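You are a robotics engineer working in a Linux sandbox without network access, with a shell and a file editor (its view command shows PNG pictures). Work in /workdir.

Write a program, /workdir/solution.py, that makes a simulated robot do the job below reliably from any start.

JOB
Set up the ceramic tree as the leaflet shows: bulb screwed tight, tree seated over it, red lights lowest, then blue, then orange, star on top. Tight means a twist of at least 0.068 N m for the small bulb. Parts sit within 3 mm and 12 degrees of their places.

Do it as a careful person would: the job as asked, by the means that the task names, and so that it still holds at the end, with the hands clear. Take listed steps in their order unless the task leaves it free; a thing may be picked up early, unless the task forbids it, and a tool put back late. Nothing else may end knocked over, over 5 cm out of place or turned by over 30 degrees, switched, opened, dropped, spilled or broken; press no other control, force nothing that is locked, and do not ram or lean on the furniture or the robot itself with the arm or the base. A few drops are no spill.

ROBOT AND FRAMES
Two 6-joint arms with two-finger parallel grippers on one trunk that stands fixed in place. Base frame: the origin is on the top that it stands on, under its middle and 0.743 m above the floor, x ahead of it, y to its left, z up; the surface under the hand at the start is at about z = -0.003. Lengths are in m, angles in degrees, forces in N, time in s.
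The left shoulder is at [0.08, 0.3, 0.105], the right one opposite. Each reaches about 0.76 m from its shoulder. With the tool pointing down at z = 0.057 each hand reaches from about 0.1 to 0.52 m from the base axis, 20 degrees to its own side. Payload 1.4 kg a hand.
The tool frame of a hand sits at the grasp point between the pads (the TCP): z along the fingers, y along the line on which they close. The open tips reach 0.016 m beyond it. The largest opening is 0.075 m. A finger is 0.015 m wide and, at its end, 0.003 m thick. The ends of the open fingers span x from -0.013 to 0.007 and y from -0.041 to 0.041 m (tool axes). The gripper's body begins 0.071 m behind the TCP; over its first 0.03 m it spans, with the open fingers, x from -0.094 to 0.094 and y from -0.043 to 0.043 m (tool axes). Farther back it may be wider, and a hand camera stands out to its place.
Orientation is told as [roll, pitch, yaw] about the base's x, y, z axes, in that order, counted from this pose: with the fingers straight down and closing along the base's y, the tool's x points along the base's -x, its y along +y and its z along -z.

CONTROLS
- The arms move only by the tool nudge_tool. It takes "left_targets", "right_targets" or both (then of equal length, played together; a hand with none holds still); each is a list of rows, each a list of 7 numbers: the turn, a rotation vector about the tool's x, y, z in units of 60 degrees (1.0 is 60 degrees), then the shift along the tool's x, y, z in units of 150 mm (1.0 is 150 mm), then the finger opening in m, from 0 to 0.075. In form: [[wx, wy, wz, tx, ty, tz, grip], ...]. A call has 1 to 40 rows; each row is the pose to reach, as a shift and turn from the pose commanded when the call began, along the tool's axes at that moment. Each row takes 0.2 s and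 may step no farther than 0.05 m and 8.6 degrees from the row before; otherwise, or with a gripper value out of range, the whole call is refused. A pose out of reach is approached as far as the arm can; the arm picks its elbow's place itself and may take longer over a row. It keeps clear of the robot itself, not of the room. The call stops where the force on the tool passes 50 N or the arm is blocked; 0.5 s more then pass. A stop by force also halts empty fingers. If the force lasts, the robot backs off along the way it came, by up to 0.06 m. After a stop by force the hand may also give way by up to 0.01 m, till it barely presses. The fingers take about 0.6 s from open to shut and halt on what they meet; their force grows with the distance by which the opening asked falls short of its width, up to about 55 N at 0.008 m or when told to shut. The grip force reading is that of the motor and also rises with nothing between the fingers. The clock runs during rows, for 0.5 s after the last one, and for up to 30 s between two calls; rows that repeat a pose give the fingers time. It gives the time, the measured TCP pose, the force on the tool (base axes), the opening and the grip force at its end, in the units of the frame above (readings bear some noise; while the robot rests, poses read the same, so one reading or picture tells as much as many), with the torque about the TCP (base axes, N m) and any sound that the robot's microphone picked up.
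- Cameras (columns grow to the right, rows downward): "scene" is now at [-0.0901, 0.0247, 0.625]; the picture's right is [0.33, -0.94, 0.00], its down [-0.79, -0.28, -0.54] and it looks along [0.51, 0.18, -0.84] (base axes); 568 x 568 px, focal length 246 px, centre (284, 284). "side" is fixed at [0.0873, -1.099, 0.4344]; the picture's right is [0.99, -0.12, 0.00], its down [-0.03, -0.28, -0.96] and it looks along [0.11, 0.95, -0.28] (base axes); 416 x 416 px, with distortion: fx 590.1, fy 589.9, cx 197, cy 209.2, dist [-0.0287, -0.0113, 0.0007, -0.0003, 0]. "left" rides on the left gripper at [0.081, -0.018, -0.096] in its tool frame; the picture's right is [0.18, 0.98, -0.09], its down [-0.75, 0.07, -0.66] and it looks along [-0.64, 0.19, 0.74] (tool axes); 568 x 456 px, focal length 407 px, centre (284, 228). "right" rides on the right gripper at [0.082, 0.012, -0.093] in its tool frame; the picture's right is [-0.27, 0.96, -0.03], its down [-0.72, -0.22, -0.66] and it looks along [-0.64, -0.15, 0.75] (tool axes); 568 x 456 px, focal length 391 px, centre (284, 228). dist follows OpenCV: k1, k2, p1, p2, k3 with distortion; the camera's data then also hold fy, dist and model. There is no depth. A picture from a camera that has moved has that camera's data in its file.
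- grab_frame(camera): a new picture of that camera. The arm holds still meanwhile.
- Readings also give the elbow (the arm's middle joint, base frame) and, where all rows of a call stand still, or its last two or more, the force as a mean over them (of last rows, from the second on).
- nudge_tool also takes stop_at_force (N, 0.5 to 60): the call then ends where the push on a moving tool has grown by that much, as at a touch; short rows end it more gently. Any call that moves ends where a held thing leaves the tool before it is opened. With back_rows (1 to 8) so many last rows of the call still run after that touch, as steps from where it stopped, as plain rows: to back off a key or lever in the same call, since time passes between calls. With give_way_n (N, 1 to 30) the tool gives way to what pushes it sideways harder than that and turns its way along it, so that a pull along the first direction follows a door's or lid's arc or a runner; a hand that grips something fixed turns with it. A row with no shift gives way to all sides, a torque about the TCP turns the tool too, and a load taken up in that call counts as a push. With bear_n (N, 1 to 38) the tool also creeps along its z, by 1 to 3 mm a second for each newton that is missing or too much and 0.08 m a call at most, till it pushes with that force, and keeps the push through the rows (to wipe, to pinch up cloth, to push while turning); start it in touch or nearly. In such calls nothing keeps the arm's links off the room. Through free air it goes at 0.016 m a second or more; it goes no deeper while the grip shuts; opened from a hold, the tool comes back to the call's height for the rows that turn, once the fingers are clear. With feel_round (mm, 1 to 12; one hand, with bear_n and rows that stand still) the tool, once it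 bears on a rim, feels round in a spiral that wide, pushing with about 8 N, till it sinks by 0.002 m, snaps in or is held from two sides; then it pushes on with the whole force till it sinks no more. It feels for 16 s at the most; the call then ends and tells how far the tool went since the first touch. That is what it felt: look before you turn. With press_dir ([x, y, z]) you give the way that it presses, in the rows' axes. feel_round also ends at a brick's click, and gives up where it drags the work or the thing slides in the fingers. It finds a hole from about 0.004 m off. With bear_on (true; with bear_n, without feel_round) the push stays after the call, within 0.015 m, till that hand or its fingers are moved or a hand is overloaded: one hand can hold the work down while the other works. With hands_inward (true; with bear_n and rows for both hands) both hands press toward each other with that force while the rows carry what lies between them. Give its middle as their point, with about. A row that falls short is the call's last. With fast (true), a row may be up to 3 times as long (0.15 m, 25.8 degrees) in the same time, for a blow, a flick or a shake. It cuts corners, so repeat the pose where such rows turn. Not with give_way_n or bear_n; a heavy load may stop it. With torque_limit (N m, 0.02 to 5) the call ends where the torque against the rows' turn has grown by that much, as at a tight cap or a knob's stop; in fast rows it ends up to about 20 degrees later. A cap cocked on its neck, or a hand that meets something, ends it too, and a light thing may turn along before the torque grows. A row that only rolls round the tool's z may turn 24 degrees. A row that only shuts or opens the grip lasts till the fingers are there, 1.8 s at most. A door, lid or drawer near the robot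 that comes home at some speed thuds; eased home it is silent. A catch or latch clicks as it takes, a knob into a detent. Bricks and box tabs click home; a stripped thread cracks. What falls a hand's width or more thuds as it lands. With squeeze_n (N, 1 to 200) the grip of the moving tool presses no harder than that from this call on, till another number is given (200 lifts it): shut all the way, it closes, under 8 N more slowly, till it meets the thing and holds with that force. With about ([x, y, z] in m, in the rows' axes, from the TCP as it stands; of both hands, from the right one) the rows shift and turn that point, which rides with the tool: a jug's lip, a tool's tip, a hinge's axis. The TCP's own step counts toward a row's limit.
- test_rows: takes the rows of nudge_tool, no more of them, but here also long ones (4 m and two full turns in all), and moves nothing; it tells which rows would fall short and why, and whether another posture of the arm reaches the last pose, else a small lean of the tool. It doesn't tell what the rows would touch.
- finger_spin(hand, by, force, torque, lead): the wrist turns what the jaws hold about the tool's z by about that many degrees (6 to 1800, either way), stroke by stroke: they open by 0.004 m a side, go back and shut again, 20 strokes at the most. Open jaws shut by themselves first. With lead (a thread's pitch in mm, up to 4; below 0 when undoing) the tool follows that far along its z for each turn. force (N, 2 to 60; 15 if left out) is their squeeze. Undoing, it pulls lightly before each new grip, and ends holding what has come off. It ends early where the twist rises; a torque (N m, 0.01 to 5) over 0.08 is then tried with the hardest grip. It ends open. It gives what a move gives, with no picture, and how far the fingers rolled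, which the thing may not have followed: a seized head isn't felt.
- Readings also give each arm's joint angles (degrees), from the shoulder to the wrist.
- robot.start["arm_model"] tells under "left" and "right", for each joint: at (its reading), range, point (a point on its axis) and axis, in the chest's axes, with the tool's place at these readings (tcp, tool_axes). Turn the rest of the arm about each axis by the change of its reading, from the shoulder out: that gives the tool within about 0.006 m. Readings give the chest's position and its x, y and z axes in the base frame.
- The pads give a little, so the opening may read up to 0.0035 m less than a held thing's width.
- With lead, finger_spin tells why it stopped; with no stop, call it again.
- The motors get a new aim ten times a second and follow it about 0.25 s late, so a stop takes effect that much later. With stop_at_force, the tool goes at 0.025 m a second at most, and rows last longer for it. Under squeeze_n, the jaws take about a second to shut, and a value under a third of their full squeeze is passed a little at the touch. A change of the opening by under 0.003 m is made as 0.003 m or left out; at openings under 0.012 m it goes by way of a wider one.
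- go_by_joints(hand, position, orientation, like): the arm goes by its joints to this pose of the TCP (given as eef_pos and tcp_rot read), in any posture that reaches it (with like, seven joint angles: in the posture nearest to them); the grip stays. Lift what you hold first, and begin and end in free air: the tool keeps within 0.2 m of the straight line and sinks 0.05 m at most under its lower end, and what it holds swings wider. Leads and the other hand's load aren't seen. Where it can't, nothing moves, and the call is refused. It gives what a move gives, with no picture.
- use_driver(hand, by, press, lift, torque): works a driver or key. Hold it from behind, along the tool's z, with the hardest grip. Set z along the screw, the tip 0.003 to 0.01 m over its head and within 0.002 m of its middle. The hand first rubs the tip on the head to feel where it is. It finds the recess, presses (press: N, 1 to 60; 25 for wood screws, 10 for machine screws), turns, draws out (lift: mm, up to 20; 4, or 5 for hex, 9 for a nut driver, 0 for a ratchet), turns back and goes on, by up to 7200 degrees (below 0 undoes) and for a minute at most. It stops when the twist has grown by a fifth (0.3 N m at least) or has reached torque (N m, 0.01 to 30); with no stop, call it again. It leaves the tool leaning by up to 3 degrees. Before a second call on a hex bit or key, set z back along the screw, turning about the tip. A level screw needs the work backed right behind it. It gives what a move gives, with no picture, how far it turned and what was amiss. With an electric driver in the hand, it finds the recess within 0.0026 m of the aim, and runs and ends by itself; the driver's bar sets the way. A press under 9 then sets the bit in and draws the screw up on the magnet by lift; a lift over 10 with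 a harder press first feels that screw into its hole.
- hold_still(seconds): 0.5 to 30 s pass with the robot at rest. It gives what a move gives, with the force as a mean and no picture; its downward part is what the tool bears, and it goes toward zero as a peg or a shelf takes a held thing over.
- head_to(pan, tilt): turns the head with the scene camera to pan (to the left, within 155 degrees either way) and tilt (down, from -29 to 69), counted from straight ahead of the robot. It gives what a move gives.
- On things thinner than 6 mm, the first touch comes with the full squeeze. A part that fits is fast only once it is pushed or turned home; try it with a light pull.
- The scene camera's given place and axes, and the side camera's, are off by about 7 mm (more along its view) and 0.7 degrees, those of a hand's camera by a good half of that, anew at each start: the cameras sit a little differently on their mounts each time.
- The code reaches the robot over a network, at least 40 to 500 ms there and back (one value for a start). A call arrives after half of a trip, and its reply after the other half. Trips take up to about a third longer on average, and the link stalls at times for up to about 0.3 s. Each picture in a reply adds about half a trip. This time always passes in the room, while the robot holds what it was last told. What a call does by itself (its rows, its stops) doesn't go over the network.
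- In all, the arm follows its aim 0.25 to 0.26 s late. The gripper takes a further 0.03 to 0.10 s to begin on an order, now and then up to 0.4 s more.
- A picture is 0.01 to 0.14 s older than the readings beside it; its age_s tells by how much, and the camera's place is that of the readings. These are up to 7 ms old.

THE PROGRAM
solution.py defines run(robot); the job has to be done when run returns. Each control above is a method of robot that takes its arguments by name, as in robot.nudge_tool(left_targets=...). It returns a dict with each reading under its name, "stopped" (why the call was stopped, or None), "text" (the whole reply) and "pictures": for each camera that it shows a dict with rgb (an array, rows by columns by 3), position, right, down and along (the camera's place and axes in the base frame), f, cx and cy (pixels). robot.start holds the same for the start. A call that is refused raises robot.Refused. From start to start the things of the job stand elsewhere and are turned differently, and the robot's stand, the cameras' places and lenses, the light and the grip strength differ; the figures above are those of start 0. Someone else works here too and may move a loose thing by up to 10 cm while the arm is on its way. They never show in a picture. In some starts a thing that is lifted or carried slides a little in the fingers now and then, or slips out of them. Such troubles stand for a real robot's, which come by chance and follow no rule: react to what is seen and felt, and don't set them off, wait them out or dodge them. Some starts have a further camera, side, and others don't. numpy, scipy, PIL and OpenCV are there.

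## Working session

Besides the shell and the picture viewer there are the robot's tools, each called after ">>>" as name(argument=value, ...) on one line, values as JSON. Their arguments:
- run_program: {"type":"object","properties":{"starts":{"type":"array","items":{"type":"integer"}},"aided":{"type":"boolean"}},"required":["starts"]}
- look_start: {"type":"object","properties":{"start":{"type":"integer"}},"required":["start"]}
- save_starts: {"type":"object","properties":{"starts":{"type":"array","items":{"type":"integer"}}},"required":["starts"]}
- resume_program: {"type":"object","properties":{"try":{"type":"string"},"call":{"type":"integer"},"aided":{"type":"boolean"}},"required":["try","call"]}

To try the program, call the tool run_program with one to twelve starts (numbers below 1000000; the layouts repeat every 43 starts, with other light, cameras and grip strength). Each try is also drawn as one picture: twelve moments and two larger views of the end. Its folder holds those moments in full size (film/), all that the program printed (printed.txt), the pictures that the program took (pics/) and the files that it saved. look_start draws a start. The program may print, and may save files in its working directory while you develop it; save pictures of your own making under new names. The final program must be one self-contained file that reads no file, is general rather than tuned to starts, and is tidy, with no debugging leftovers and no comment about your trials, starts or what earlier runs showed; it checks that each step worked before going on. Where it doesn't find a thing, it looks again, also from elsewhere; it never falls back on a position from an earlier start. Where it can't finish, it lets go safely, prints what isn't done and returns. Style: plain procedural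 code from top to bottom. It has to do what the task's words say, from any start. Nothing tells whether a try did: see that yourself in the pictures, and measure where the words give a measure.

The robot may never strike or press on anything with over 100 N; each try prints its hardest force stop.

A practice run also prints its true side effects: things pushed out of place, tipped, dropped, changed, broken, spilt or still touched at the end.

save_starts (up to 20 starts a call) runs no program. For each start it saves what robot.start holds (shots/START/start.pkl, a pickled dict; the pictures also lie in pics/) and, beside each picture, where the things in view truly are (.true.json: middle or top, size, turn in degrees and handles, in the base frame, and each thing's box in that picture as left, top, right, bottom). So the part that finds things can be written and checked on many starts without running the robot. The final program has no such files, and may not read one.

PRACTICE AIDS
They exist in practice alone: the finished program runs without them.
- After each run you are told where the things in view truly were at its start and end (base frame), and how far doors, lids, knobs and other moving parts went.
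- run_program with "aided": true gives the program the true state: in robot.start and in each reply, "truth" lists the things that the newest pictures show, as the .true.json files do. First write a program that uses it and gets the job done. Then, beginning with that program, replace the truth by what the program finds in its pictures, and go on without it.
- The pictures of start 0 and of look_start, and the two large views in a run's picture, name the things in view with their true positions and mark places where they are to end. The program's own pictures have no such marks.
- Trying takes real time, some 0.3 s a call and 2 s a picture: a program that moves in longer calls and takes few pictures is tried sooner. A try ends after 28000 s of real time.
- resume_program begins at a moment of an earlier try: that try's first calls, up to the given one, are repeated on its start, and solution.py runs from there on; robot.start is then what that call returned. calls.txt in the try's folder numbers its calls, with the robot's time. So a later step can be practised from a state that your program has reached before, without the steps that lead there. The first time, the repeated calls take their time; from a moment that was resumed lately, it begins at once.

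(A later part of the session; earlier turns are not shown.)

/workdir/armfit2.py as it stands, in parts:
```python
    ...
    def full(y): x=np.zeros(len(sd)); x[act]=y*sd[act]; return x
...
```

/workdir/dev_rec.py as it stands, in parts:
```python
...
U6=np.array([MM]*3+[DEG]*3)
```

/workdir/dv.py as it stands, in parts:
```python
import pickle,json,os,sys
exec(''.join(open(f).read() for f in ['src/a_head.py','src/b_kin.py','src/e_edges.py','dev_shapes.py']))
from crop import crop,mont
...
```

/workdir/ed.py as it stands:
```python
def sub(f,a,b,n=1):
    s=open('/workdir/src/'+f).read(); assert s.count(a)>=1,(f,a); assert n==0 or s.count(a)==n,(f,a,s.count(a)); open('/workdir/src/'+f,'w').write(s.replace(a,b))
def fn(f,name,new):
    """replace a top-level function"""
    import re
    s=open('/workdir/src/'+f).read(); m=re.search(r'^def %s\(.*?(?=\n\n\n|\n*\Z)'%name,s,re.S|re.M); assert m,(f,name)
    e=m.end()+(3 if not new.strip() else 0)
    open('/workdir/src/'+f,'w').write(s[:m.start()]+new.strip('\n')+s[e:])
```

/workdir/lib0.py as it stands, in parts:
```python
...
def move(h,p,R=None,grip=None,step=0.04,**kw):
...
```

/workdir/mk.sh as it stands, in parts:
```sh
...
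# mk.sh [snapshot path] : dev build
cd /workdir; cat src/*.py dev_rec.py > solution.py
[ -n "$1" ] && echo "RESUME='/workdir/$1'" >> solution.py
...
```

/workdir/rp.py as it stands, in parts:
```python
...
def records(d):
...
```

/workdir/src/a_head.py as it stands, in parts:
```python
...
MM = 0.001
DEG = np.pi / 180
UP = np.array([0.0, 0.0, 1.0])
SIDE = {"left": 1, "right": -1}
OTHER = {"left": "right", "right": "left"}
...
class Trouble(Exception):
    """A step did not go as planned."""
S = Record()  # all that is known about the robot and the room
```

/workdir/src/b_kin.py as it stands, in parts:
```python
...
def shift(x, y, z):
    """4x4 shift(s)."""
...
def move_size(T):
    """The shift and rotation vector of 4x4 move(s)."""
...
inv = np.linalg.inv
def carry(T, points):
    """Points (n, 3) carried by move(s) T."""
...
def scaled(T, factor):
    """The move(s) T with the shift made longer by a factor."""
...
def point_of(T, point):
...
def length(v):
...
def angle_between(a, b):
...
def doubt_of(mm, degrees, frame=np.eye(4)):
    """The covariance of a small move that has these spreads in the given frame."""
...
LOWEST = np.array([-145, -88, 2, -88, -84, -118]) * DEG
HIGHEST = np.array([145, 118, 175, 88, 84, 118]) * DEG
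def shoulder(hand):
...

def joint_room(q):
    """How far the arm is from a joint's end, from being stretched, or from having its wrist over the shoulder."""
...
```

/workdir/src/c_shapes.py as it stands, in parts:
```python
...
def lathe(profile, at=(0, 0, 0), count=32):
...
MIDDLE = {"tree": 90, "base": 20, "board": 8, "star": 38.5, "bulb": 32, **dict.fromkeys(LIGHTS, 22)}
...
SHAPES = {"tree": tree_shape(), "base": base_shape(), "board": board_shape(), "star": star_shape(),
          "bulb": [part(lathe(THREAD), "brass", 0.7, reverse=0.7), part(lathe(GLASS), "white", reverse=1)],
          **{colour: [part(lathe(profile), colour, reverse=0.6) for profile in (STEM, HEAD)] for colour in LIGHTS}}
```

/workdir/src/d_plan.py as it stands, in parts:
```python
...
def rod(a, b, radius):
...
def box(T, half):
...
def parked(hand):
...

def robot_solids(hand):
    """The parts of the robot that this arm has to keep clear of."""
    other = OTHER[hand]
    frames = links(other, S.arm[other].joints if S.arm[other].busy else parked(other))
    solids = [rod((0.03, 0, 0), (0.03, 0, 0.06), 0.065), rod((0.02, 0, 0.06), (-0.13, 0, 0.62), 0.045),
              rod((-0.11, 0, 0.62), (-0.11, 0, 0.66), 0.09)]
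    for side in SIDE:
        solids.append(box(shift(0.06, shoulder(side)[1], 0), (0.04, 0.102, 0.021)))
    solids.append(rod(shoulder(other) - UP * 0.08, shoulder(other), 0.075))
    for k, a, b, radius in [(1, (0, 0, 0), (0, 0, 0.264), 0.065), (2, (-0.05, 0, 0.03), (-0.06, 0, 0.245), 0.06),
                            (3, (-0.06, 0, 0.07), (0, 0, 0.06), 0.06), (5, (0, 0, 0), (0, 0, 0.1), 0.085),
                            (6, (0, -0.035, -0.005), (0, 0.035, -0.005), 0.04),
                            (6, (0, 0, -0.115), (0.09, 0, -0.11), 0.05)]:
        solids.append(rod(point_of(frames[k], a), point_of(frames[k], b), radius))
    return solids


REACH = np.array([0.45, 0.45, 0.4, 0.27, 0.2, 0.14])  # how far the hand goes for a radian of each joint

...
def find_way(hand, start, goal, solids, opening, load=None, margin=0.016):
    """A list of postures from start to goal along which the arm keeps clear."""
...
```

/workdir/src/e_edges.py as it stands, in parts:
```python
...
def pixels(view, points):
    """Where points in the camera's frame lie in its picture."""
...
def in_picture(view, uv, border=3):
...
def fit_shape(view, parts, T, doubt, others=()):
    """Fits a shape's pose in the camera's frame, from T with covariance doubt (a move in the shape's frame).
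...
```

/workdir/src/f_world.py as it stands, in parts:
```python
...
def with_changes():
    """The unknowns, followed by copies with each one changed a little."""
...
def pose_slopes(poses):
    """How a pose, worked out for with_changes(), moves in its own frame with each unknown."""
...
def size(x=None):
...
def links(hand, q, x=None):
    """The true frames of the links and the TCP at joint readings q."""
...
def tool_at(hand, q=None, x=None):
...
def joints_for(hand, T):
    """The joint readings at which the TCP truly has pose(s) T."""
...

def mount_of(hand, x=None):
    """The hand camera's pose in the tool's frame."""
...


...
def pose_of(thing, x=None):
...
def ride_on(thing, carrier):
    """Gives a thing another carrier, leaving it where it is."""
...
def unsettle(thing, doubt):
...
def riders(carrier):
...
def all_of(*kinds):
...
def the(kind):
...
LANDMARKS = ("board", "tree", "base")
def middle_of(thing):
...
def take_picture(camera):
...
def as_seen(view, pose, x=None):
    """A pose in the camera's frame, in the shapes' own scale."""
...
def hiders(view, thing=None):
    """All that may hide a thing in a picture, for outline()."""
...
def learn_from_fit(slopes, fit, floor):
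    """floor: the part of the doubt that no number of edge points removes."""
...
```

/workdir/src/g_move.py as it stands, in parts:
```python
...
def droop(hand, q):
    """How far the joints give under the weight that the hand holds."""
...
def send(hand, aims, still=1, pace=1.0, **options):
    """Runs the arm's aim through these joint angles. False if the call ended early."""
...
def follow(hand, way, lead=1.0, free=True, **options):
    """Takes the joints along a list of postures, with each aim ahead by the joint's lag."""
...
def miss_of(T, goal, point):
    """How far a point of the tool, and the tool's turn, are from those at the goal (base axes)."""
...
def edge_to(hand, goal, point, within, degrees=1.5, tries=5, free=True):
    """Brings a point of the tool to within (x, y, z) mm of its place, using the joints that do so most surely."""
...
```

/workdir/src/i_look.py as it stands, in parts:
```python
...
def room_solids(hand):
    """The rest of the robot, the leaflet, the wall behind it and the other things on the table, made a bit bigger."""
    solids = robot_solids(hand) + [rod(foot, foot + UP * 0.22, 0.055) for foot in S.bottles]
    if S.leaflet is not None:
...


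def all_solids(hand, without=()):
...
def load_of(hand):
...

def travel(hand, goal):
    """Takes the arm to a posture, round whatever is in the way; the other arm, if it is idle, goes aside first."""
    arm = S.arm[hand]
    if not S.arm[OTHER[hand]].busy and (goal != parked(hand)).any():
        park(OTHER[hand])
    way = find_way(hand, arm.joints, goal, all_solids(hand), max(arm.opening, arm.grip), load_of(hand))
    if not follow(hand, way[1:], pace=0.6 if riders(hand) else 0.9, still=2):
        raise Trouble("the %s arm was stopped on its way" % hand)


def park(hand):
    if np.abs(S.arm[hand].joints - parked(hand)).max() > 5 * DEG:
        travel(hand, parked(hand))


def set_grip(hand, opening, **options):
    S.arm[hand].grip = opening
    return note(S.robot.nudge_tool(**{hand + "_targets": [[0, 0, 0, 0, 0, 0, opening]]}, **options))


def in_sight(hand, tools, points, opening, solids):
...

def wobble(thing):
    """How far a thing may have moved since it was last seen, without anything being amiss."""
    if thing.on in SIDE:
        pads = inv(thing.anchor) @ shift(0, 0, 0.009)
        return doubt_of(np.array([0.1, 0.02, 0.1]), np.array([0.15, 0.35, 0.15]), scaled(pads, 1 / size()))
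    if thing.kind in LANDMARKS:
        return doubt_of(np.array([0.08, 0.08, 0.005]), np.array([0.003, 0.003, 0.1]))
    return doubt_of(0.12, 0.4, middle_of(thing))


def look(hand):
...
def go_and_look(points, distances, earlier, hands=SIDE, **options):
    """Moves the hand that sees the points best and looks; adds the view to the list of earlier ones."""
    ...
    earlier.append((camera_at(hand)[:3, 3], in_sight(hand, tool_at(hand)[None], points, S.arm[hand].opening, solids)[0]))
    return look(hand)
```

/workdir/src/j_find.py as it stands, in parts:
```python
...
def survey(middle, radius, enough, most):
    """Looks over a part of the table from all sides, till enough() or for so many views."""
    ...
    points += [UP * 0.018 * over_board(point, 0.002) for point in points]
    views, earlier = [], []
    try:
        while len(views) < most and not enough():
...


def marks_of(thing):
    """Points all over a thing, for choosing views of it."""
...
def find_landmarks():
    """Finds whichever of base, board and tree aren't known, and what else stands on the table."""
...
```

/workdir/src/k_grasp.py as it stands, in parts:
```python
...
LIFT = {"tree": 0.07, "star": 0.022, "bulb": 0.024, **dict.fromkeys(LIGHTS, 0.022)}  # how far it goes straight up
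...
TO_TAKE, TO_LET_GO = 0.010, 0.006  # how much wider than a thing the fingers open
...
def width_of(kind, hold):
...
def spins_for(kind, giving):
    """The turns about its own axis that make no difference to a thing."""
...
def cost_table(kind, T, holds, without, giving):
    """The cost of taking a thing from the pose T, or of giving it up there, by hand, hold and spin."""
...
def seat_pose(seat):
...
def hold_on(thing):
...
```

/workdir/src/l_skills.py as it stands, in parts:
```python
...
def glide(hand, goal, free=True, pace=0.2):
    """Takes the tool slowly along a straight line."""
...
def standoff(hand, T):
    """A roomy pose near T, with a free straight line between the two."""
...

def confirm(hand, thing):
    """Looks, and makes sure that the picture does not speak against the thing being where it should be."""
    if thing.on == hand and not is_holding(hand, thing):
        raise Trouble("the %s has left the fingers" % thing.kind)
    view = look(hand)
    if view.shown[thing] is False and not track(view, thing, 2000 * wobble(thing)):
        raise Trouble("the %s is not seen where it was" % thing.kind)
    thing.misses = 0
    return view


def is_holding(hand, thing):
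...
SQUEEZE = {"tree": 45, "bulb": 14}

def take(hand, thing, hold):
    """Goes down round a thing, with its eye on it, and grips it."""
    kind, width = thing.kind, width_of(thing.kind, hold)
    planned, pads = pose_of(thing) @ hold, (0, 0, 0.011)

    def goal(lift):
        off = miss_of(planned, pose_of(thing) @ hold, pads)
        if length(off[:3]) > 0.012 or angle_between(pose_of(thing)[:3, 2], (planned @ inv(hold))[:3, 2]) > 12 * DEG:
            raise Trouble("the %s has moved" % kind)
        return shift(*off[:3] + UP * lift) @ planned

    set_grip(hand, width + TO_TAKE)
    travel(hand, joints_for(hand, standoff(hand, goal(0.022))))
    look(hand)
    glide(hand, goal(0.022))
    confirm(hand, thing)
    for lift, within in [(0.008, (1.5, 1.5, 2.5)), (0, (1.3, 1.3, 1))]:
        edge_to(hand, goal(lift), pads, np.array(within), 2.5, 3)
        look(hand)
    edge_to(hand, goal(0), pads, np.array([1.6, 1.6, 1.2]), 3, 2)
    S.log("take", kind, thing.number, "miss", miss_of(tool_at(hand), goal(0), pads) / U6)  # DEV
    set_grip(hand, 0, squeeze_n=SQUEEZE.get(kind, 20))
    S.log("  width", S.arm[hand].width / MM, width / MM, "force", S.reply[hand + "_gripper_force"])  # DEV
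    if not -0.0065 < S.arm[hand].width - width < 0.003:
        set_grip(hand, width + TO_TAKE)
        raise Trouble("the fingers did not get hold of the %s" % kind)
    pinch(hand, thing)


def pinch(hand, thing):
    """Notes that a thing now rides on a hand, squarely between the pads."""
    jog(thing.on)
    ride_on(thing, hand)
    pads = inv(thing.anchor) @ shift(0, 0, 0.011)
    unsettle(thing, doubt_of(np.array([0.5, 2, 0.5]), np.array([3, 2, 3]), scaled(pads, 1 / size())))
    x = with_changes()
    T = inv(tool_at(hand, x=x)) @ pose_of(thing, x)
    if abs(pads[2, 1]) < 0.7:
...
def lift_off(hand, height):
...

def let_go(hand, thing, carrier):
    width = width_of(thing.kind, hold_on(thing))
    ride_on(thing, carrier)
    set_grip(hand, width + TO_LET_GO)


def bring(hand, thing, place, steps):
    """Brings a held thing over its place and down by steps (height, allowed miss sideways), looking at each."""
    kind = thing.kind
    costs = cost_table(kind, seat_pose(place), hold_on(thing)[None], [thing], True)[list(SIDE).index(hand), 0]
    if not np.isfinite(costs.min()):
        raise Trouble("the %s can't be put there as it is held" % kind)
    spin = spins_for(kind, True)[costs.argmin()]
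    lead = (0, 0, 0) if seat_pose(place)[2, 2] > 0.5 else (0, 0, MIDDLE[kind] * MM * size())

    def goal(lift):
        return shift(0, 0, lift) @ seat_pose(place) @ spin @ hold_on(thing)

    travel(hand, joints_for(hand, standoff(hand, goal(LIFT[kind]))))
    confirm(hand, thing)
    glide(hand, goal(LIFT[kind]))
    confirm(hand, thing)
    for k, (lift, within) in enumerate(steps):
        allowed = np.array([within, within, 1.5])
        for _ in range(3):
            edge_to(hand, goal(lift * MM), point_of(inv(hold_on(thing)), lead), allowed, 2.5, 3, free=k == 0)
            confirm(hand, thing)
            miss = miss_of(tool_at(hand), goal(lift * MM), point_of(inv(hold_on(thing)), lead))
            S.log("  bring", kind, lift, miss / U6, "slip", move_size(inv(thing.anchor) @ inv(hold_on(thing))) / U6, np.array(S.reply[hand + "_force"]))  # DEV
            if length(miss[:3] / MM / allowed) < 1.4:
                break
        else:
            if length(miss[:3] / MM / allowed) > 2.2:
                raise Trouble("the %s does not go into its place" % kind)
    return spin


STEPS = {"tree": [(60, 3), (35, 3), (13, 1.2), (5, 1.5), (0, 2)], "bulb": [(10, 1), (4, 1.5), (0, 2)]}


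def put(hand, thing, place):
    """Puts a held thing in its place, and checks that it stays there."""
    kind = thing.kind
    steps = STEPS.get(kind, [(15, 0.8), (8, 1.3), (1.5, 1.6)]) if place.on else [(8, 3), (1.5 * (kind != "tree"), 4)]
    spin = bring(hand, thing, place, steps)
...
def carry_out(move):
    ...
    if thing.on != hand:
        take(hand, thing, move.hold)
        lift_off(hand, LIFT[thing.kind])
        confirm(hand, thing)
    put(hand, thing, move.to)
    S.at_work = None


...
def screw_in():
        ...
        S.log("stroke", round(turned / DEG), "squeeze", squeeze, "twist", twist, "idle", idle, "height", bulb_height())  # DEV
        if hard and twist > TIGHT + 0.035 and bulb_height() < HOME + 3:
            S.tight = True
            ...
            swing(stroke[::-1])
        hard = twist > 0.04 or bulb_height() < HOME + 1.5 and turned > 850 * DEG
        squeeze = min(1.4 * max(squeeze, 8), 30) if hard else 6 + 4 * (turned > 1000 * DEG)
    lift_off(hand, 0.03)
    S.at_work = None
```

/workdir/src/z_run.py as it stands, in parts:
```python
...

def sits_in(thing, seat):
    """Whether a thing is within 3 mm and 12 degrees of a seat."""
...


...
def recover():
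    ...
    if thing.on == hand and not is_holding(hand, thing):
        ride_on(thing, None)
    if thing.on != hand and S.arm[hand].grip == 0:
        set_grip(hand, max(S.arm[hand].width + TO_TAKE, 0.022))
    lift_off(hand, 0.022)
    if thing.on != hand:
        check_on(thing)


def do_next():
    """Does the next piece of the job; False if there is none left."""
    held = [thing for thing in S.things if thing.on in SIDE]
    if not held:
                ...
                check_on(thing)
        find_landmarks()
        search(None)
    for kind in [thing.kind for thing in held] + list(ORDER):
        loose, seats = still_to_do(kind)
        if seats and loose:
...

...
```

```bash
cd /workdir
python - <<'E'
from ed import *
import re,glob
fn('b_kin.py','joint_room','')
s=open('src/b_kin.py').read().rstrip('\n')+'\n\n'; open('src/b_kin.py','w').write(s)
for f in glob.glob('src/*.py'):
    s=open(f).read(); open(f,'w').write(s.replace('joint_room(','joint_room(hand, '))
sub('f_world.py','def mount_of(','''def joint_room(hand, q):
    """How far the arm is from a joint's end, from having its wrist over the shoulder, and from being stretched.

    The more an arm's readings are off, the sooner they become unreliable as it stretches."""
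    fore, pitch = q[..., 1] + q[..., 2], q[..., 1] + q[..., 2] + q[..., 3]
    out = 0.02 + 0.264 * np.sin(q[..., 1]) - 0.06 * np.cos(fore) + 0.245 * np.sin(fore) + 0.074 * np.sin(pitch)
    x, y = S.x[S.arm[hand].foot[:2]]
    stretched = np.clip(13 + 2.3 * np.abs(x * np.cos(q[..., 0]) + y * np.sin(q[..., 0])) / MM, 28, 56) * DEG
    room = np.minimum(np.minimum(q - LOWEST, HIGHEST - q).min(-1), q[..., 2] - stretched)
    return np.nan_to_num(np.minimum(np.minimum(room, pitch - 20 * DEG), 4 * (out - 0.06)), nan=-1.0)


def mount_of(''')
fn('f_world.py','match','''
def match(view, thing, extra):
    """Fits a thing near where it is believed to be; extra is doubt on top of what the filter has."""
    middle, big = (as_seen(view, pose_of(thing)) @ middle_of(thing))[:3, 3], thing.kind in LANDMARKS
    if middle[2] < 0.02 or not big and (middle[2] < 0.04 or not in_picture(view, pixels(view, middle), 0)):
        return None
    x = with_changes()
    poses = as_seen(view, pose_of(thing, x), x)
    if thing.kind in S.own_size:
        poses = scaled(poses, 1 / x[:, S.own_size[thing.kind]])
    slopes = pose_slopes(poses)
    slack = doubt_of(0.15, 0.12 if big else 0.7, middle_of(thing))
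    fit = fit_shape(view, SHAPES[thing.kind], poses[0], slopes @ S.P @ slopes.T + extra + slack, hiders(view, thing))
    if fit is None or fit.edges.weight.sum() < (40 if big else 14):
        return None
    fit.slopes, fit.slack, fit.extra = slopes, slack, extra
    fit.worth = fit.share - (0.55 if big else 0.68) - (fit.surprise > 30)
    return fit
''')
fn('f_world.py','track','''
def track(view, thing, extras=(0.0,)):
    """True if the picture shows the thing about where it was believed to be; None if it could not show it.

    Each further extra doubt is taken up only if the picture then fits clearly better."""
    thing.fit = fit = match(view, thing, extras[0])
    if fit is None:
        return None
    handicap = 0.1 + 3 / fit.edges.weight.sum()
    for extra in extras[1:]:
        wider = match(view, thing, extra) if fit.worth < 0.3 - handicap else None
        if wider is not None and wider.worth > max(fit.worth + handicap, handicap - 0.1):
            thing.fit = fit = wider
    S.fits.append((thing.kind, fit))  # DEV
    if fit.worth > 0:
        unsettle(thing, fit.extra)
        learn_from_fit(fit.slopes, fit, fit.slack)
    return bool(fit.worth > 0)
''')
fn('i_look.py','wobble','''
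def wobble(thing):
    """How far a thing may have moved since it was last seen, without anything being amiss."""
    if thing.on in SIDE:
        pads = hold_on(thing) @ shift(0, 0, 0.009)
        return doubt_of(np.array([0.1, 0.01, 0.1]), np.array([0.05, 0.3, 0.05]), scaled(pads, 1 / size()))
    if thing.kind in LANDMARKS:
        return doubt_of(np.array([0.08, 0.08, 0.005]), np.array([0.003, 0.003, 0.1]))
    return doubt_of(np.array([0.1, 0.1, 0.1]), 0.35, middle_of(thing))
''')
fn('i_look.py','look','''
def look(hand, target=None):
    """Takes a picture with a hand's camera and brings up to date all that it shows."""
    arm = S.arm[hand]
    view = arm.view = take_picture(hand)

    def order(thing):
        return thing.kind not in LANDMARKS, angle_between(as_seen(view, pose_of(thing))[:3, 3], (0, -0.2, 1))

    def track_all(things, amounts):
        return {thing: track(view, thing, [amount * wobble(thing) for amount in amounts(thing)]) for thing in things}

    things = [thing for thing in sorted(S.things, key=order) if thing.sure]
    view.shown = track_all(things, lambda thing: (1, 300, 2500)[:2 + (thing is target or thing.kind in LANDMARKS)])
    around = [thing for thing in things if thing.on != hand and view.shown[thing] is not None]
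    if len(around) > 1 and not any(view.shown[thing] for thing in around):  # the camera itself may be elsewhere
        before = S.x.copy(), S.P.copy()
        S.P[arm.drift, arm.drift] += DEG ** 2
        again = track_all(around, lambda thing: [1])
        S.log("relocate", list(again.values()))  # DEV
        if list(again.values()).count(True) > 1:
            view.shown.update(again)
        else:
            S.x, S.P = before
    for thing in things:
        if view.shown[thing] is False and thing.fit.worth > -0.17:
            view.shown[thing] = None
        thing.misses = 0 if view.shown[thing] else thing.misses + (view.shown[thing] is False)
    return view
''')
sub('i_look.py','    return look(hand)\n','    return look(hand, options.get("target"))\n')
fn('l_skills.py','confirm','''
def confirm(hand, thing):
    """Looks, and makes sure that the pictures don't speak against the thing being where it should be."""
    if thing.on == hand and not is_holding(hand, thing):
        raise Trouble("the %s has left the fingers" % thing.kind)
    verdicts = [look(eye, thing).shown[thing] for eye in SIDE if eye == hand or S.arm[eye].busy]
    if False in verdicts and True not in verdicts:
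        raise Trouble("the %s is not seen where it was" % thing.kind)
''')
fn('d_plan.py','robot_solids','''
def robot_solids(hand):
    """The parts of the robot that this arm has to keep clear of; the other arm counts as parked unless it is busy."""
    other = OTHER[hand]
    solids = [rod((0.03, 0, 0), (0.03, 0, 0.06), 0.065), rod((0.02, 0, 0.06), (-0.13, 0, 0.62), 0.045),
              rod((-0.11, 0, 0.62), (-0.11, 0, 0.66), 0.09), rod(shoulder(other) - UP * 0.08, shoulder(other), 0.075)]
    solids += [box(shift(0.06, shoulder(side)[1], 0), (0.04, 0.102, 0.021)) for side in SIDE]
    for q in S.arm[other].busy or [parked(other)]:
        frames = links(other, q)
        for k, a, b, radius in [(1, (0, 0, 0), (0, 0, 0.264), 0.065), (2, (-0.05, 0, 0.03), (-0.06, 0, 0.245), 0.06),
                                (3, (-0.06, 0, 0.07), (0, 0, 0.06), 0.06), (5, (0, 0, 0), (0, 0, 0.1), 0.085),
                                (6, (0, -0.035, -0.005), (0, 0.035, -0.005), 0.04),
                                (6, (0, 0, -0.115), (0.09, 0, -0.11), 0.05)]:
            solids.append(rod(point_of(frames[k], a), point_of(frames[k], b), radius))
        for tree in set(riders(other)) & set(all_of("tree")):
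            solids.append(rod(*carry(frames[6] @ inv(hold_on(tree)), [(0, 0, 0.02), (0, 0, 0.07)]), 0.085))
    return solids
''')
fn('i_look.py','travel','''
def travel(hand, goal):
    """Takes the arm to a posture, round whatever is in the way; the other arm, if it is idle, goes aside first."""
    arm = S.arm[hand]
    if not joint_room(hand, goal) > -2 * DEG:
        raise Trouble("the %s hand can't reach" % hand)
    if not S.arm[OTHER[hand]].busy and not is_parked(OTHER[hand]):
        arm.busy = [arm.joints]
        try:
            park(OTHER[hand])
        finally:
            arm.busy = []
    way = find_way(hand, arm.joints, goal, all_solids(hand), max(arm.opening, arm.grip), load_of(hand))
    if not follow(hand, way[1:], pace=0.4 if arm.weight else 0.6 if riders(hand) else 0.9, still=2):
        raise Trouble("the %s arm was stopped on its way" % hand)


def is_parked(hand):
    return np.abs(S.arm[hand].joints - parked(hand)).max() < 5 * DEG
''')
fn('i_look.py','park','''
def park(hand):
    if not is_parked(hand):
        travel(hand, parked(hand))
''')
fn('l_skills.py','take','''
def take(hand, thing, hold):
    """Goes down round a thing, with its eye on it, and grips it."""
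    kind, width = thing.kind, width_of(thing.kind, hold)
    planned, pads = pose_of(thing) @ hold, (0, 0, 0.011)

    def goal(lift):
        off = miss_of(planned, pose_of(thing) @ hold, pads)
        if length(off[:3]) > 0.012 or angle_between(pose_of(thing)[:3, 2], (planned @ inv(hold))[:3, 2]) > 12 * DEG:
            raise Trouble("the %s has moved" % kind)
        return shift(*off[:3] + UP * lift) @ planned

    set_grip(hand, width + TO_TAKE)
    travel(hand, joints_for(hand, standoff(hand, goal(0.022))))
    confirm(hand, thing)
    glide(hand, goal(0.022))
    confirm(hand, thing)
    for lift, within in [(0.008, (1.5, 1.5, 2.5)), (0, (1.3, 1.3, 1))]:
        edge_to(hand, goal(lift), pads, np.array(within), 2.5, 3)
        confirm(hand, thing)
    edge_to(hand, goal(0), pads, np.array([1.6, 1.6, 1.2]), 3, 2)
    S.log("take", kind, thing.number, "miss", miss_of(tool_at(hand), goal(0), pads) / U6)  # DEV
    if length(miss_of(tool_at(hand), goal(0), pads)[:3]) > 0.0045:
        raise Trouble("the fingers don't get round the %s" % kind)
    set_grip(hand, 0, squeeze_n=SQUEEZE.get(kind, 20))
    S.log("  width", S.arm[hand].width / MM, width / MM, "force", S.reply[hand + "_gripper_force"])  # DEV
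    if not -0.0065 < S.arm[hand].width - width < 0.003:
        set_grip(hand, width + TO_TAKE)
        raise Trouble("the fingers did not get hold of the %s" % kind)
    pinch(hand, thing)
    if kind == "tree":
        S.arm[hand].weight, start = 5.0, tool_at(hand)
        for lift in (0.018, 0.03):
            glide(hand, shift(0, 0, lift) @ start)
    lift_off(hand, LIFT[kind] - 0.03 * (kind == "tree"))
    confirm(hand, thing)
''')
sub('l_skills.py','''        take(hand, thing, move.hold)
        lift_off(hand, LIFT[thing.kind])
        confirm(hand, thing)
''','''        take(hand, thing, move.hold)
''')
fn('l_skills.py','let_go','''
def let_go(hand, thing, carrier):
    arm, width = S.arm[hand], width_of(thing.kind, hold_on(thing))
    if arm.weight:
        arm.weight = 0.0
        send(hand, [arm.joints], pace=0.15)
    ride_on(thing, carrier)
    set_grip(hand, width + TO_LET_GO)


def post_watch(hand, goals, points, target):
    """Brings the other hand's camera to where it sees some points while this hand works at the goals."""
    arm, other = S.arm[hand], OTHER[hand]
    arm.busy = [arm.joints] + list(joints_for(hand, np.array(goals)))
    own_view = ((goals[-1] @ mount_of(hand))[:3, 3], np.full(len(points), not arm.weight))
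    try:
        go_and_look(points, (0.15, 0.24), [own_view], [other], target=target, steep=(12, 42), gap=0.022)
        S.arm[other].busy = [S.arm[other].joints]
    except Trouble as e:
        S.log("no watch", e)  # DEV
        park(other)
    finally:
        arm.busy = []
''')
fn('l_skills.py','bring','''
def bring(hand, thing, place, steps):
    """Brings a held thing over its place and down by steps (height, allowed miss sideways), looking at each."""
    kind = thing.kind
    costs = cost_table(kind, seat_pose(place), hold_on(thing)[None], [thing], True)[list(SIDE).index(hand), 0]
    if not np.isfinite(costs.min()):
        raise Trouble("the %s can't be put there as it is held" % kind)
    spin = spins_for(kind, True)[costs.argmin()]
    lead = (0, 0, 0) if seat_pose(place)[2, 2] > 0.5 else (0, 0, MIDDLE[kind] * MM * size())

    def goal(lift):
        return shift(0, 0, lift) @ seat_pose(place) @ spin @ hold_on(thing)

    def check():
        confirm(hand, thing)
        if place.on and place.on.misses > 1:
            raise Trouble("the %s is not seen where it was" % place.on.kind)

    if place.on and (kind == "tree" or thing.tries):
        points = lathe([(61, -20), (70, 25)], count=8) if kind == "tree" else lathe([(5, 14), (5, 30)], count=4)
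        post_watch(hand, [goal(LIFT[kind]), goal(0)], carry(seat_pose(place), points * MM * size()), thing)
    travel(hand, joints_for(hand, standoff(hand, goal(LIFT[kind]))))
    check()
    glide(hand, goal(LIFT[kind]))
    check()
    for k, (lift, within) in enumerate(steps):
        allowed = np.array([within, within, max(1.5, lift / 15)])
        for attempt in range(3):
            edge_to(hand, goal(lift * MM), point_of(inv(hold_on(thing)), lead), allowed, 2.5, 3, free=k == 0)
            check()
            miss = miss_of(tool_at(hand), goal(lift * MM), point_of(inv(hold_on(thing)), lead))[:3] / MM
            S.log("  bring", kind, lift, miss, "slip", move_size(inv(thing.anchor) @ inv(hold_on(thing))) / U6, np.array(S.reply[hand + "_force"]), S.arm[hand].weight or "")  # DEV
            if length(miss / allowed) < 1.4:
                break
            if attempt and miss[2] < -1.5 * allowed[2] or attempt == 2 and length(miss / allowed) > 2.2:
                raise Trouble("the %s does not go into its place" % kind)
    return spin
''')
sub('l_skills.py','''    look(hand)
    lift_off(hand, 0.022)
    confirm(hand, thing)
''','''    look(hand, thing)
    lift_off(hand, 0.022)
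    confirm(hand, thing)
    S.arm[OTHER[hand]].busy = []
''')
sub('z_run.py','''    lift_off(hand, 0.022)
    if thing.on != hand:
        check_on(thing)''','''    try:
        lift_off(hand, 0.022)
    finally:
        S.arm[OTHER[hand]].busy = []
    if thing.on == hand:
        unsettle(thing, 200 * wobble(thing))
    else:
        check_on(thing)''')
sub('z_run.py','''        ride_on(thing, None)
''','''        ride_on(thing, None)
        S.arm[hand].weight = 0.0
''')
sub('z_run.py','''    find_landmarks()
    survey(''','''    find_landmarks()
    for hand in SIDE:
        learn_arm(hand)
    survey(''')
sub('z_run.py','def sits_in(','''def learn_arm(hand):
    """Looks at the big things from a few postures, so that the filter knows the arm's faults before it works."""
    earlier = []
    for kinds in (LANDMARKS, ["base"], ["board"]):
        try:
            go_and_look(np.concatenate([marks_of(the(kind)) for kind in kinds]), (0.19, 0.28), [], [hand], gap=0.04)
        except Trouble:
            continue


def sits_in('''.replace("    earlier = []\n",""))
sub('l_skills.py','twist > TIGHT + 0.035','twist > TIGHT + 0.05',2)
sub('l_skills.py','''        hard = twist > 0.04 or bulb_height() < HOME + 1.5 and turned > 850 * DEG
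        squeeze = min(1.4 * max(squeeze, 8), 30) if hard else 6 + 4 * (turned > 1000 * DEG)
''','''        hard = twist > 0.04
        squeeze = min(1.4 * max(squeeze, 8), 30) if hard else 6 + 3 * (turned > 850 * DEG) + 3 * (turned > 1200 * DEG)
''')
E
./mk.sh; grep -n "track(" src/*.py
```

```text
src/f_world.py:332:def track(view, thing, extras=(0.0,)):
src/h_room.py:93:        track(view, thing)
src/i_look.py:153:        return {thing: track(view, thing, [amount * wobble(thing) for amount in amounts(thing)]) for thing in things}
src/j_find.py:12:            verdicts.append(track(view, thing))
```

>>> run_program(starts=[4,13,26,2], aided=true)

```text
start 4: the program ran to its end; ended at 698 s after 380 calls; force stops 0; side effects: none; picture: runs/016_start4/film.png
truly, at the start (base frame, m): tree base middle [0.29, 0.067, 0.017], turned 16.0 degrees; ceramic tree middle [0.325, 0.265, 0.085], turned 172.0 degrees; peg light middle [0.184, -0.099, 0.02], turned 83.0 degrees; peg light middle [0.214, -0.184, 0.02], turned 83.0 degrees; peg light middle [0.259, -0.149, 0.02], turned 83.0 degrees; peg light middle [0.145, -0.248, 0.015], turned 61.0 degrees; peg light middle [0.179, -0.139, 0.02], turned 83.0 degrees; peg light middle [0.221, -0.26, 0.015], turned 18.0 degrees; peg light middle [0.147, -0.081, 0.015], turned -132.0 degrees; peg light middle [0.174, -0.179, 0.02], turned 83.0 degrees; peg light middle [0.181, -0.259, 0.015], turned 113.0 degrees; peg light middle [0.219, -0.144, 0.02], turned 83.0 degrees; peg light middle [0.348, -0.129, 0.015], turned -175.0 degrees; peg light middle [0.254, -0.189, 0.02], turned 83.0 degrees; star middle [0.302, -0.194, 0.031], turned -97.0 degrees; small bulb middle [0.312, -0.115, 0.026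], turned 83.0 degrees
truly, at the end (base frame, m): tree base middle [0.291, 0.067, 0.017], turned 16.0 degrees; ceramic tree middle [0.29, 0.068, 0.114], turned 107.0 degrees; peg light middle [0.259, 0.008, 0.051], turned 3.0 degrees; peg light middle [0.322, 0.127, 0.051], turned 54.0 degrees; peg light middle [0.23, 0.1, 0.051], turned -132.0 degrees; peg light middle [0.145, -0.248, 0.015], turned 61.0 degrees; peg light middle [0.179, -0.139, 0.02], turned 83.0 degrees; peg light middle [0.221, -0.26, 0.015], turned 18.0 degrees; peg light middle [0.147, -0.081, 0.015], turned -132.0 degrees; peg light middle [0.174, -0.179, 0.02], turned 83.0 degrees; peg light middle [0.181, -0.259, 0.015], turned 113.0 degrees; peg light middle [0.219, -0.144, 0.02], turned 83.0 degrees; peg light middle [0.348, -0.129, 0.015], turned -175.0 degrees; peg light middle [0.254, -0.188, 0.02], turned 83.0 degrees; star middle [0.302, -0.194, 0.031], turned -97.0 degrees; small bulb middle [0.291, 0.067, 0.051], turned -89.0 degrees

start 13: the program ran to its end; ended at 723 s after 479 calls; force stops 0; side effects: tree body is still touched; picture: runs/016_start13/film.png
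truly, at the start (base frame, m): tree base middle [0.368, 0.068, 0.014], turned -175.0 degrees; ceramic tree middle [0.278, 0.275, 0.084], turned 92.0 degrees; peg light middle [0.261, -0.012, 0.012], turned 50.0 degrees; peg light middle [0.277, -0.052, 0.017], turned 89.0 degrees; peg light middle [0.377, -0.226, 0.012], turned -170.0 degrees; peg light middle [0.311, -0.218, 0.012], turned 116.0 degrees; peg light middle [0.304, -0.139, 0.017], turned -66.0 degrees; peg light middle [0.264, -0.133, 0.017], turned -41.0 degrees; peg light middle [0.298, -0.18, 0.017], turned 176.0 degrees; peg light middle [0.317, -0.058, 0.017], turned 20.0 degrees; peg light middle [0.197, -0.2, 0.012], turned -37.0 degrees; peg light middle [0.225, -0.01, 0.012], turned -120.0 degrees; peg light middle [0.223, -0.126, 0.017], turned -117.0 degrees; peg light middle [0.23, -0.086, 0.017], turned -13.0 degrees; star middle [0.354, -0.147, 0.028], turned -90.0 degrees; small bulb middle [0.399, -0.07, 0.003], turned 132.0 degrees
truly, at the end (base frame, m): tree base middle [0.379, 0.072, 0.014], turned 163.0 degrees; ceramic tree middle [0.294, 0.409, 0.305], turned 116.0 degrees; peg light middle [0.261, -0.012, 0.012], turned 50.0 degrees; peg light middle [0.277, -0.052, 0.017], turned 89.0 degrees; peg light middle [0.311, -0.218, 0.012], turned 116.0 degrees; peg light middle [0.304, -0.139, 0.017], turned -66.0 degrees; peg light middle [0.264, -0.133, 0.017], turned -41.0 degrees; peg light middle [0.298, -0.18, 0.017], turned 176.0 degrees; peg light middle [0.317, -0.058, 0.017], turned 20.0 degrees; peg light middle [0.197, -0.2, 0.012], turned -37.0 degrees; peg light middle [0.225, -0.01, 0.012], turned -120.0 degrees; peg light middle [0.223, -0.126, 0.017], turned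 -117.0 degrees; peg light middle [0.23, -0.086, 0.017], turned -13.0 degrees; star middle [0.354, -0.147, 0.028], turned -90.0 degrees; small bulb middle [0.379, 0.072, 0.049], turned -141.0 degrees; peg board middle [0.287, -0.116, 0.001], turned -99.0 degrees

start 26: the program ran to its end; ended at 1492 s after 861 calls; force stops 0; side effects: none; picture: runs/016_start26/film.png
truly, at the start (base frame, m): tree base middle [0.29, 0.107, 0.018], turned 76.0 degrees; ceramic tree middle [0.295, 0.269, 0.093], turned -60.0 degrees; peg light middle [0.395, -0.126, 0.002], turned 88.0 degrees; peg light middle [0.237, -0.127, 0.021], turned -53.0 degrees; peg light middle [0.277, -0.078, 0.021], turned 69.0 degrees; peg light middle [0.241, -0.171, 0.021], turned -71.0 degrees; peg light middle [0.38, -0.086, 0.002], turned -87.0 degrees; peg light middle [0.194, 0.011, 0.002], turned -143.0 degrees; peg light middle [0.335, -0.224, 0.002], turned 7.0 degrees; peg light middle [0.193, -0.131, 0.021], turned -57.0 degrees; peg light middle [0.117, -0.011, 0.002], turned 126.0 degrees; peg light middle [0.212, -0.228, 0.002], turned 4.0 degrees; peg light middle [0.23, 0.021, 0.002], turned 11.0 degrees; peg light middle [0.273, -0.033, 0.021], turned -123.0 degrees; star middle [0.335, -0.117, 0.033], turned 128.0 degrees; small bulb middle [0.327, -0.029, 0.028], turned -148.0 degrees
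truly, at the end (base frame, m): tree base middle [0.291, 0.108, 0.018], turned 76.0 degrees; ceramic tree middle [0.291, 0.107, 0.125], turned -104.0 degrees; peg light middle [0.253, 0.171, 0.056], turned 61.0 degrees; peg light middle [0.356, 0.146, 0.056], turned -177.0 degrees; peg light middle [0.33, 0.042, 0.056], turned -161.0 degrees; peg light middle [0.226, 0.068, 0.056], turned 125.0 degrees; peg light middle [0.232, 0.121, 0.103], turned -103.0 degrees; peg light middle [0.35, 0.093, 0.103], turned -127.0 degrees; peg light middle [0.276, 0.048, 0.103], turned -171.0 degrees; peg light middle [0.306, 0.166, 0.103], turned -148.0 degrees; peg light middle [0.314, 0.069, 0.151], turned -52.0 degrees; peg light middle [0.253, 0.084, 0.151], turned 56.0 degrees; peg light middle [0.268, 0.145, 0.151], turned -106.0 degrees; peg light middle [0.274, -0.033, 0.021], turned -123.0 degrees; star middle [0.336, -0.117, 0.033], turned 128.0 degrees; small bulb middle [0.291, 0.108, 0.055], turned -168.0 degrees

start 2: the program ran to its end; ended at 1345 s after 768 calls; force stops 0; side effects: none; picture: runs/016_start2/film.png
truly, at the start (base frame, m): tree base middle [0.291, 0.012, 0.017], turned 98.0 degrees; ceramic tree middle [0.191, 0.14, 0.088], turned 90.0 degrees; peg light middle [0.367, -0.207, 0.02], turned 14.0 degrees; peg light middle [0.438, -0.131, 0.015], turned 165.0 degrees; peg light middle [0.359, -0.166, 0.02], turned -154.0 degrees; peg light middle [0.343, -0.297, 0.02], turned 7.0 degrees; peg light middle [0.319, -0.141, 0.015], turned -78.0 degrees; peg light middle [0.277, -0.183, 0.02], turned -57.0 degrees; peg light middle [0.415, -0.343, 0.002], turned 10.0 degrees; peg light middle [0.231, -0.166, 0.015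], turned -178.0 degrees; peg light middle [0.302, -0.305, 0.02], turned 43.0 degrees; peg light middle [0.326, -0.216, 0.02], turned 22.0 degrees; peg light middle [0.318, -0.175, 0.02], turned 123.0 degrees; peg light middle [0.349, -0.333, 0.015], turned 4.0 degrees; star middle [0.425, -0.238, 0.031], turned -106.0 degrees; small bulb middle [0.408, -0.156, 0.026], turned -73.0 degrees
truly, at the end (base frame, m): tree base middle [0.291, 0.013, 0.017], turned 90.0 degrees; ceramic tree middle [0.291, 0.013, 0.117], turned 91.0 degrees; peg light middle [0.339, 0.064, 0.052], turned -68.0 degrees; peg light middle [0.242, -0.038, 0.052], turned -149.0 degrees; peg light middle [0.239, 0.062, 0.052], turned -166.0 degrees; peg light middle [0.341, -0.036, 0.052], turned -141.0 degrees; peg light middle [0.292, -0.043, 0.097], turned -86.0 degrees; peg light middle [0.234, 0.011, 0.097], turned 93.0 degrees; peg light middle [0.347, 0.015, 0.097], turned -147.0 degrees; peg light middle [0.289, 0.07, 0.097], turned 109.0 degrees; peg light middle [0.321, -0.016, 0.142], turned -106.0 degrees; peg light middle [0.32, 0.043, 0.142], turned -66.0 degrees; peg light middle [0.26, 0.042, 0.142], turned 95.0 degrees; peg light middle [0.262, -0.017, 0.142], turned 118.0 degrees; star middle [0.291, 0.013, 0.229], turned -87.0 degrees; small bulb middle [0.291, 0.013, 0.052], turned -42.0 degrees
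```

```bash
cd /workdir; cat > tr.sh <<'E'
#!/bin/bash
# tr.sh RUN [context] : troubles of a run
for d in /workdir/runs/$1*; do echo "== $(basename $d) $(tail -n1 $d/log.txt)"; grep -v SNAP $d/log.txt | grep -B${2:-0} -E 'TROUBLE|!!|Error|lost|no watch|File' | grep -v '^--' | cut -c1-200; done
E
chmod +x tr.sh; ./tr.sh 016 2
```

```text
== 016_start13 479 723s p160 size 0.985 table -6.7 real 834
343 565s p96   bring tree 5 [-0.8,1.3,-3.2] slip [0.9,-0.9,0.3,-0.2,-0.3,0.0] [2.2,-2.4,-3.9] 7.41
348 569s p98   bring tree 5 [-1.1,1.1,-3.2] slip [0.7,-1.0,0.3,-0.2,-0.3,0.0] [2.2,-2.1,-5.1] 7.41
348 569s p98 TROUBLE the tree does not go into its place
372 594s p111   bring tree 5 [-0.7,1.0,-3.3] slip [-0.3,-1.1,0.4,-0.3,0.1,0.2] [1.8,-3.0,-2.3] 7.98
377 598s p113   bring tree 5 [-0.8,1.1,-3.6] slip [0.2,-1.1,0.3,-0.2,-0.1,0.2] [-1.3,2.7,-4.9] 7.98
377 598s p113 TROUBLE the tree does not go into its place
402 627s p126   bring tree 5 [-1.4,2.6,-3.4] slip [0.1,-1.1,0.4,-0.1,-0.0,0.3] [1.3,-1.1,-5.0] 7.83
407 632s p128   bring tree 5 [-1.6,2.7,-3.4] slip [0.1,-1.0,0.5,-0.1,-0.1,0.3] [-0.1,-1.2,-5.3] 7.83
407 632s p128 TROUBLE the tree does not go into its place
438 667s p143   bring tree 5 [-2.7,1.9,-3.2] slip [-0.1,-1.1,0.5,-0.1,-0.0,0.2] [2.4,-2.5,-4.4] 8.97
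443 671s p145   bring tree 5 [-2.6,2.0,-3.2] slip [-0.1,-1.0,0.5,-0.1,-0.0,0.2] [2.7,-3.2,-4.2] 8.97
443 671s p145 TROUBLE the tree does not go into its place
470 703s p158   bring tree 5 [-2.5,1.7,-3.2] slip [-0.6,-1.3,0.5,-0.2,0.2,0.2] [2.0,-2.2,-2.7] 8.26
475 707s p160   bring tree 5 [-2.5,1.6,-3.1] slip [-0.7,-1.3,0.5,-0.2,0.3,0.2] [1.5,-2.1,-2.7] 8.26
475 707s p160 TROUBLE the tree does not go into its place
== 016_start2 768 1344s p260 size 0.997 table -5.9 real 1550
203 422s p56 take tree 1 miss [0.2,-0.5,-0.7,0.6,0.1,0.4]
204 425s p56   width 21.1 20.8 force 40.3
209 433s p57 no watch no place to look from
698 1232s p233   bring orange 8 [-0.6,1.0,-2.8] slip [1.2,0.5,-0.1,0.3,-0.2,-0.6] [2.6,-0.1,3.0] 
702 1236s p234   bring orange 8 [-0.7,1.2,-2.8] slip [1.2,0.5,-0.2,0.3,-0.2,-0.8] [1.4,0.0,3.7] 
702 1236s p234 TROUBLE the orange does not go into its place
== 016_start26 861 1492s p290 size 1.065 table -5.4 real 1778
610 1023s p198   bring blue 8 [-0.2,-0.9,-3.0] slip [0.4,0.9,0.0,1.6,-0.3,-0.6] [0.1,0.2,1.3] 
614 1028s p199   bring blue 8 [0.1,-1.5,-3.1] slip [0.4,1.0,0.1,1.6,-0.4,-0.6] [0.7,0.4,0.9] 
614 1028s p199 TROUBLE the blue does not go into its place
677 1138s p224   bring orange 8 [-0.3,-0.1,-2.2] slip [0.2,-3.7,0.7,-1.6,0.7,-2.0] [0.8,-1.1,0.9] 
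681 1142s p225   bring orange 8 [-0.5,-0.5,-2.4] slip [0.2,-3.8,0.7,-1.7,0.7,-1.8] [1.0,-2.1,1.5] 
681 1142s p225 TROUBLE the orange does not go into its place
855 1454s p288   bring orange 1.5 [0.3,1.1,-0.7] slip [1.0,0.9,-0.4,1.9,-0.6,-1.0] [1.4,1.9,0.0] 
860 1462s p290 put orange [-0.0,0.0,-0.1,-0.0,0.3,-0.1]
860 1462s p290 TROUBLE no way was found to take the orange to its place
860 1462s p290 TROUBLE no way was found to take the orange to its place
860 1462s p290 TROUBLE no way was found to take the orange to its place
== 016_start4 380 697s p115 size 0.961 table -4.8 real 760
373 657s p113   bring red 1.5 [0.4,-0.3,1.3] slip [-0.4,-0.5,0.2,-1.1,0.0,0.0] [1.3,0.0,0.1] 
378 664s p115 put red [0.0,0.0,-0.2,0.4,0.0,-0.1]
378 664s p115 TROUBLE no way was found to take the red to its place
378 664s p115 TROUBLE no way was found to take the red to its place
378 664s p115 TROUBLE no way was found to take the red to its place
378 664s p115 TROUBLE no way was found to take the red to its place
378 664s p115 TROUBLE no way was found to take the red to its place
```

```bash
cd /workdir && grep -v SNAP runs/016_start13/log.txt | sed -n '21,58p' | cut -c1-150; R=runs/016_start13; python mont.py view/a.png 3 0.75 $R/v088.jpg $R/v094.jpg $R/v098.jpg runs/016_start26/v197.jpg runs/016_start26/v223.jpg runs/016_start2/v232.jpg; cat > t.py <<'E'
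from rp import *
st,L=records('016_start13'); k=0
for n,a,o in L:
    if n=='grab_frame':
        k+=1
        if k in (80,88,90,92,94,96,98,109,111): print(k,[(t['centre'],t['yaw'],t['tilt']) for t in o['truth'] if t['name'] in ('tree base','ceramic tree')])
E
python t.py
```

```text
54 117s p20 move bulb 34 right None cost 9.12 lean -180
67 142s p24 take bulb 34 miss [-0.6,-1.0,-0.6,-0.5,0.6,-0.5]
68 144s p24   width 51.2 52.5 force 15.6
78 159s p28   bring bulb 8 [-0.2,-0.9,-1.2] slip [2.4,0.0,-1.3,-0.7,-3.1,0.1] [-0.5,-0.6,1.0] 
80 161s p29   bring bulb 1.5 [-0.2,0.4,-1.2] slip [2.5,-0.1,-1.3,-1.0,-3.4,0.1] [0.0,0.5,0.7] 
85 167s p31 put bulb [3.0,-6.4,-2.7,-14.3,-4.6,2.7]
85 167s p31 move bulb 34 left ('bulb', 0) cost 2.19 lean 40
102 194s p35 take bulb 34 miss [1.2,-0.4,-2.0,0.3,-0.7,-0.1]
103 196s p35   width 20.4 21.9 force 10.5
115 212s p39   bring bulb 10 [-1.2,-1.6,4.8] slip [4.6,-5.3,-5.1,-2.8,0.8,-0.0] [0.7,-0.7,-1.5] 
119 217s p40   bring bulb 10 [0.6,0.3,0.1] slip [4.4,-5.4,-5.5,-3.1,0.8,0.1] [1.8,-0.9,-1.4] 
122 220s p41   bring bulb 4 [-0.5,1.0,0.1] slip [4.3,-5.4,-5.8,-3.2,0.9,0.1] [0.4,-1.7,-0.6] 
125 222s p42   bring bulb 0 [0.4,-0.2,-0.2] slip [4.4,-5.4,-5.9,-3.2,0.7,0.3] [0.7,-3.0,0.4] 
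131 231s p44 put bulb [0.1,0.0,1.5,-0.1,-0.3,-0.5]
156 270s p48 stroke 75 squeeze 6 twist 0.00833 idle 0.0267 height 36.5
166 287s p50 stroke 150 squeeze 6 twist -0.00667 idle 0.0267 height 36.1
176 304s p52 stroke 225 squeeze 6 twist 0.00333 idle 0.0267 height 35.3
185 320s p54 stroke 300 squeeze 6 twist 0.00833 idle 0.0267 height 34.9
194 335s p56 stroke 375 squeeze 6 twist -0.0117 idle 0.0267 height 34.4
203 351s p58 stroke 450 squeeze 6 twist 0.00833 idle 0.0267 height 33.8
212 366s p60 stroke 525 squeeze 6 twist 0.00833 idle 0.0267 height 33.3
220 381s p62 stroke 600 squeeze 6 twist 0.00333 idle 0.0267 height 32.9
229 396s p64 stroke 675 squeeze 6 twist 0.00333 idle 0.0267 height 32.3
238 411s p66 stroke 750 squeeze 6 twist 0.00833 idle 0.0267 height 31.8
249 430s p68 stroke 825 squeeze 6 twist 0.00833 idle 0.0267 height 31.1
258 445s p70 stroke 900 squeeze 6 twist 0.0433 idle 0.0267 height 30.6
271 463s p72 stroke 923 squeeze 11.2 twist 0.00167 idle 0.0267 height 30.2
280 477s p74 stroke 998 squeeze 9 twist 0.00833 idle 0.0267 height 29.8
289 492s p76 stroke 1073 squeeze 9 twist 0.178 idle 0.0267 height 29.5
302 510s p78 stroke 1095 squeeze 12.6 twist 0.152 idle 0.0267 height 26.9
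304 515s p78 move tree 1 left ('tree', 0) cost 1.2 lean -50
314 527s p82 take tree 1 miss [-0.2,0.5,-0.2,0.4,-0.6,0.6]
315 529s p82   width 21.2 20.5 force 46.2
331 554s p90   bring tree 60 [-1.3,0.6,-2.1] slip [0.9,-1.0,0.3,-0.2,-0.3,0.0] [1.5,-1.1,-7.0] 7.41
334 556s p92   bring tree 35 [1.3,-0.4,0.1] slip [0.7,-1.0,0.3,-0.2,-0.2,0.0] [1.9,-2.1,-6.0] 7.41
338 560s p94   bring tree 13 [0.2,-0.9,-0.4] slip [0.7,-1.0,0.3,-0.2,-0.3,0.0] [2.0,-3.1,-5.2] 7.41
343 565s p96   bring tree 5 [-0.8,1.3,-3.2] slip [0.9,-0.9,0.3,-0.2,-0.3,0.0] [2.2,-2.4,-3.9] 7.41
348 569s p98   bring tree 5 [-1.1,1.1,-3.2] slip [0.7,-1.0,0.3,-0.2,-0.3,0.0] [2.2,-2.1,-5.1] 7.41
80 [([0.372, 0.064, 0.014], 163.0, 0), ([0.278, 0.275, 0.084], 92.0, 0)]
88 [([0.372, 0.064, 0.014], 163.0, 0), ([0.373, 0.064, 0.186], 95.0, 0)]
90 [([0.372, 0.064, 0.014], 163.0, 0), ([0.374, 0.063, 0.176], 95.0, 1)]
92 [([0.372, 0.064, 0.014], 163.0, 0), ([0.373, 0.063, 0.149], 95.0, 2)]
94 [([0.372, 0.064, 0.014], 163.0, 0), ([0.373, 0.064, 0.128], 95.0, 1)]
96 [([0.372, 0.064, 0.014], 163.0, 0), ([0.374, 0.062, 0.122], 95.0, 1)]
98 [([0.372, 0.064, 0.014], 163.0, 0), ([0.374, 0.062, 0.122], 95.0, 1)]
109 [([0.372, 0.064, 0.014], 163.0, 0), ([0.374, 0.063, 0.127], 95.0, 1)]
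111 [([0.372, 0.064, 0.014], 163.0, 0), ([0.374, 0.063, 0.122], 95.0, 1)]
```

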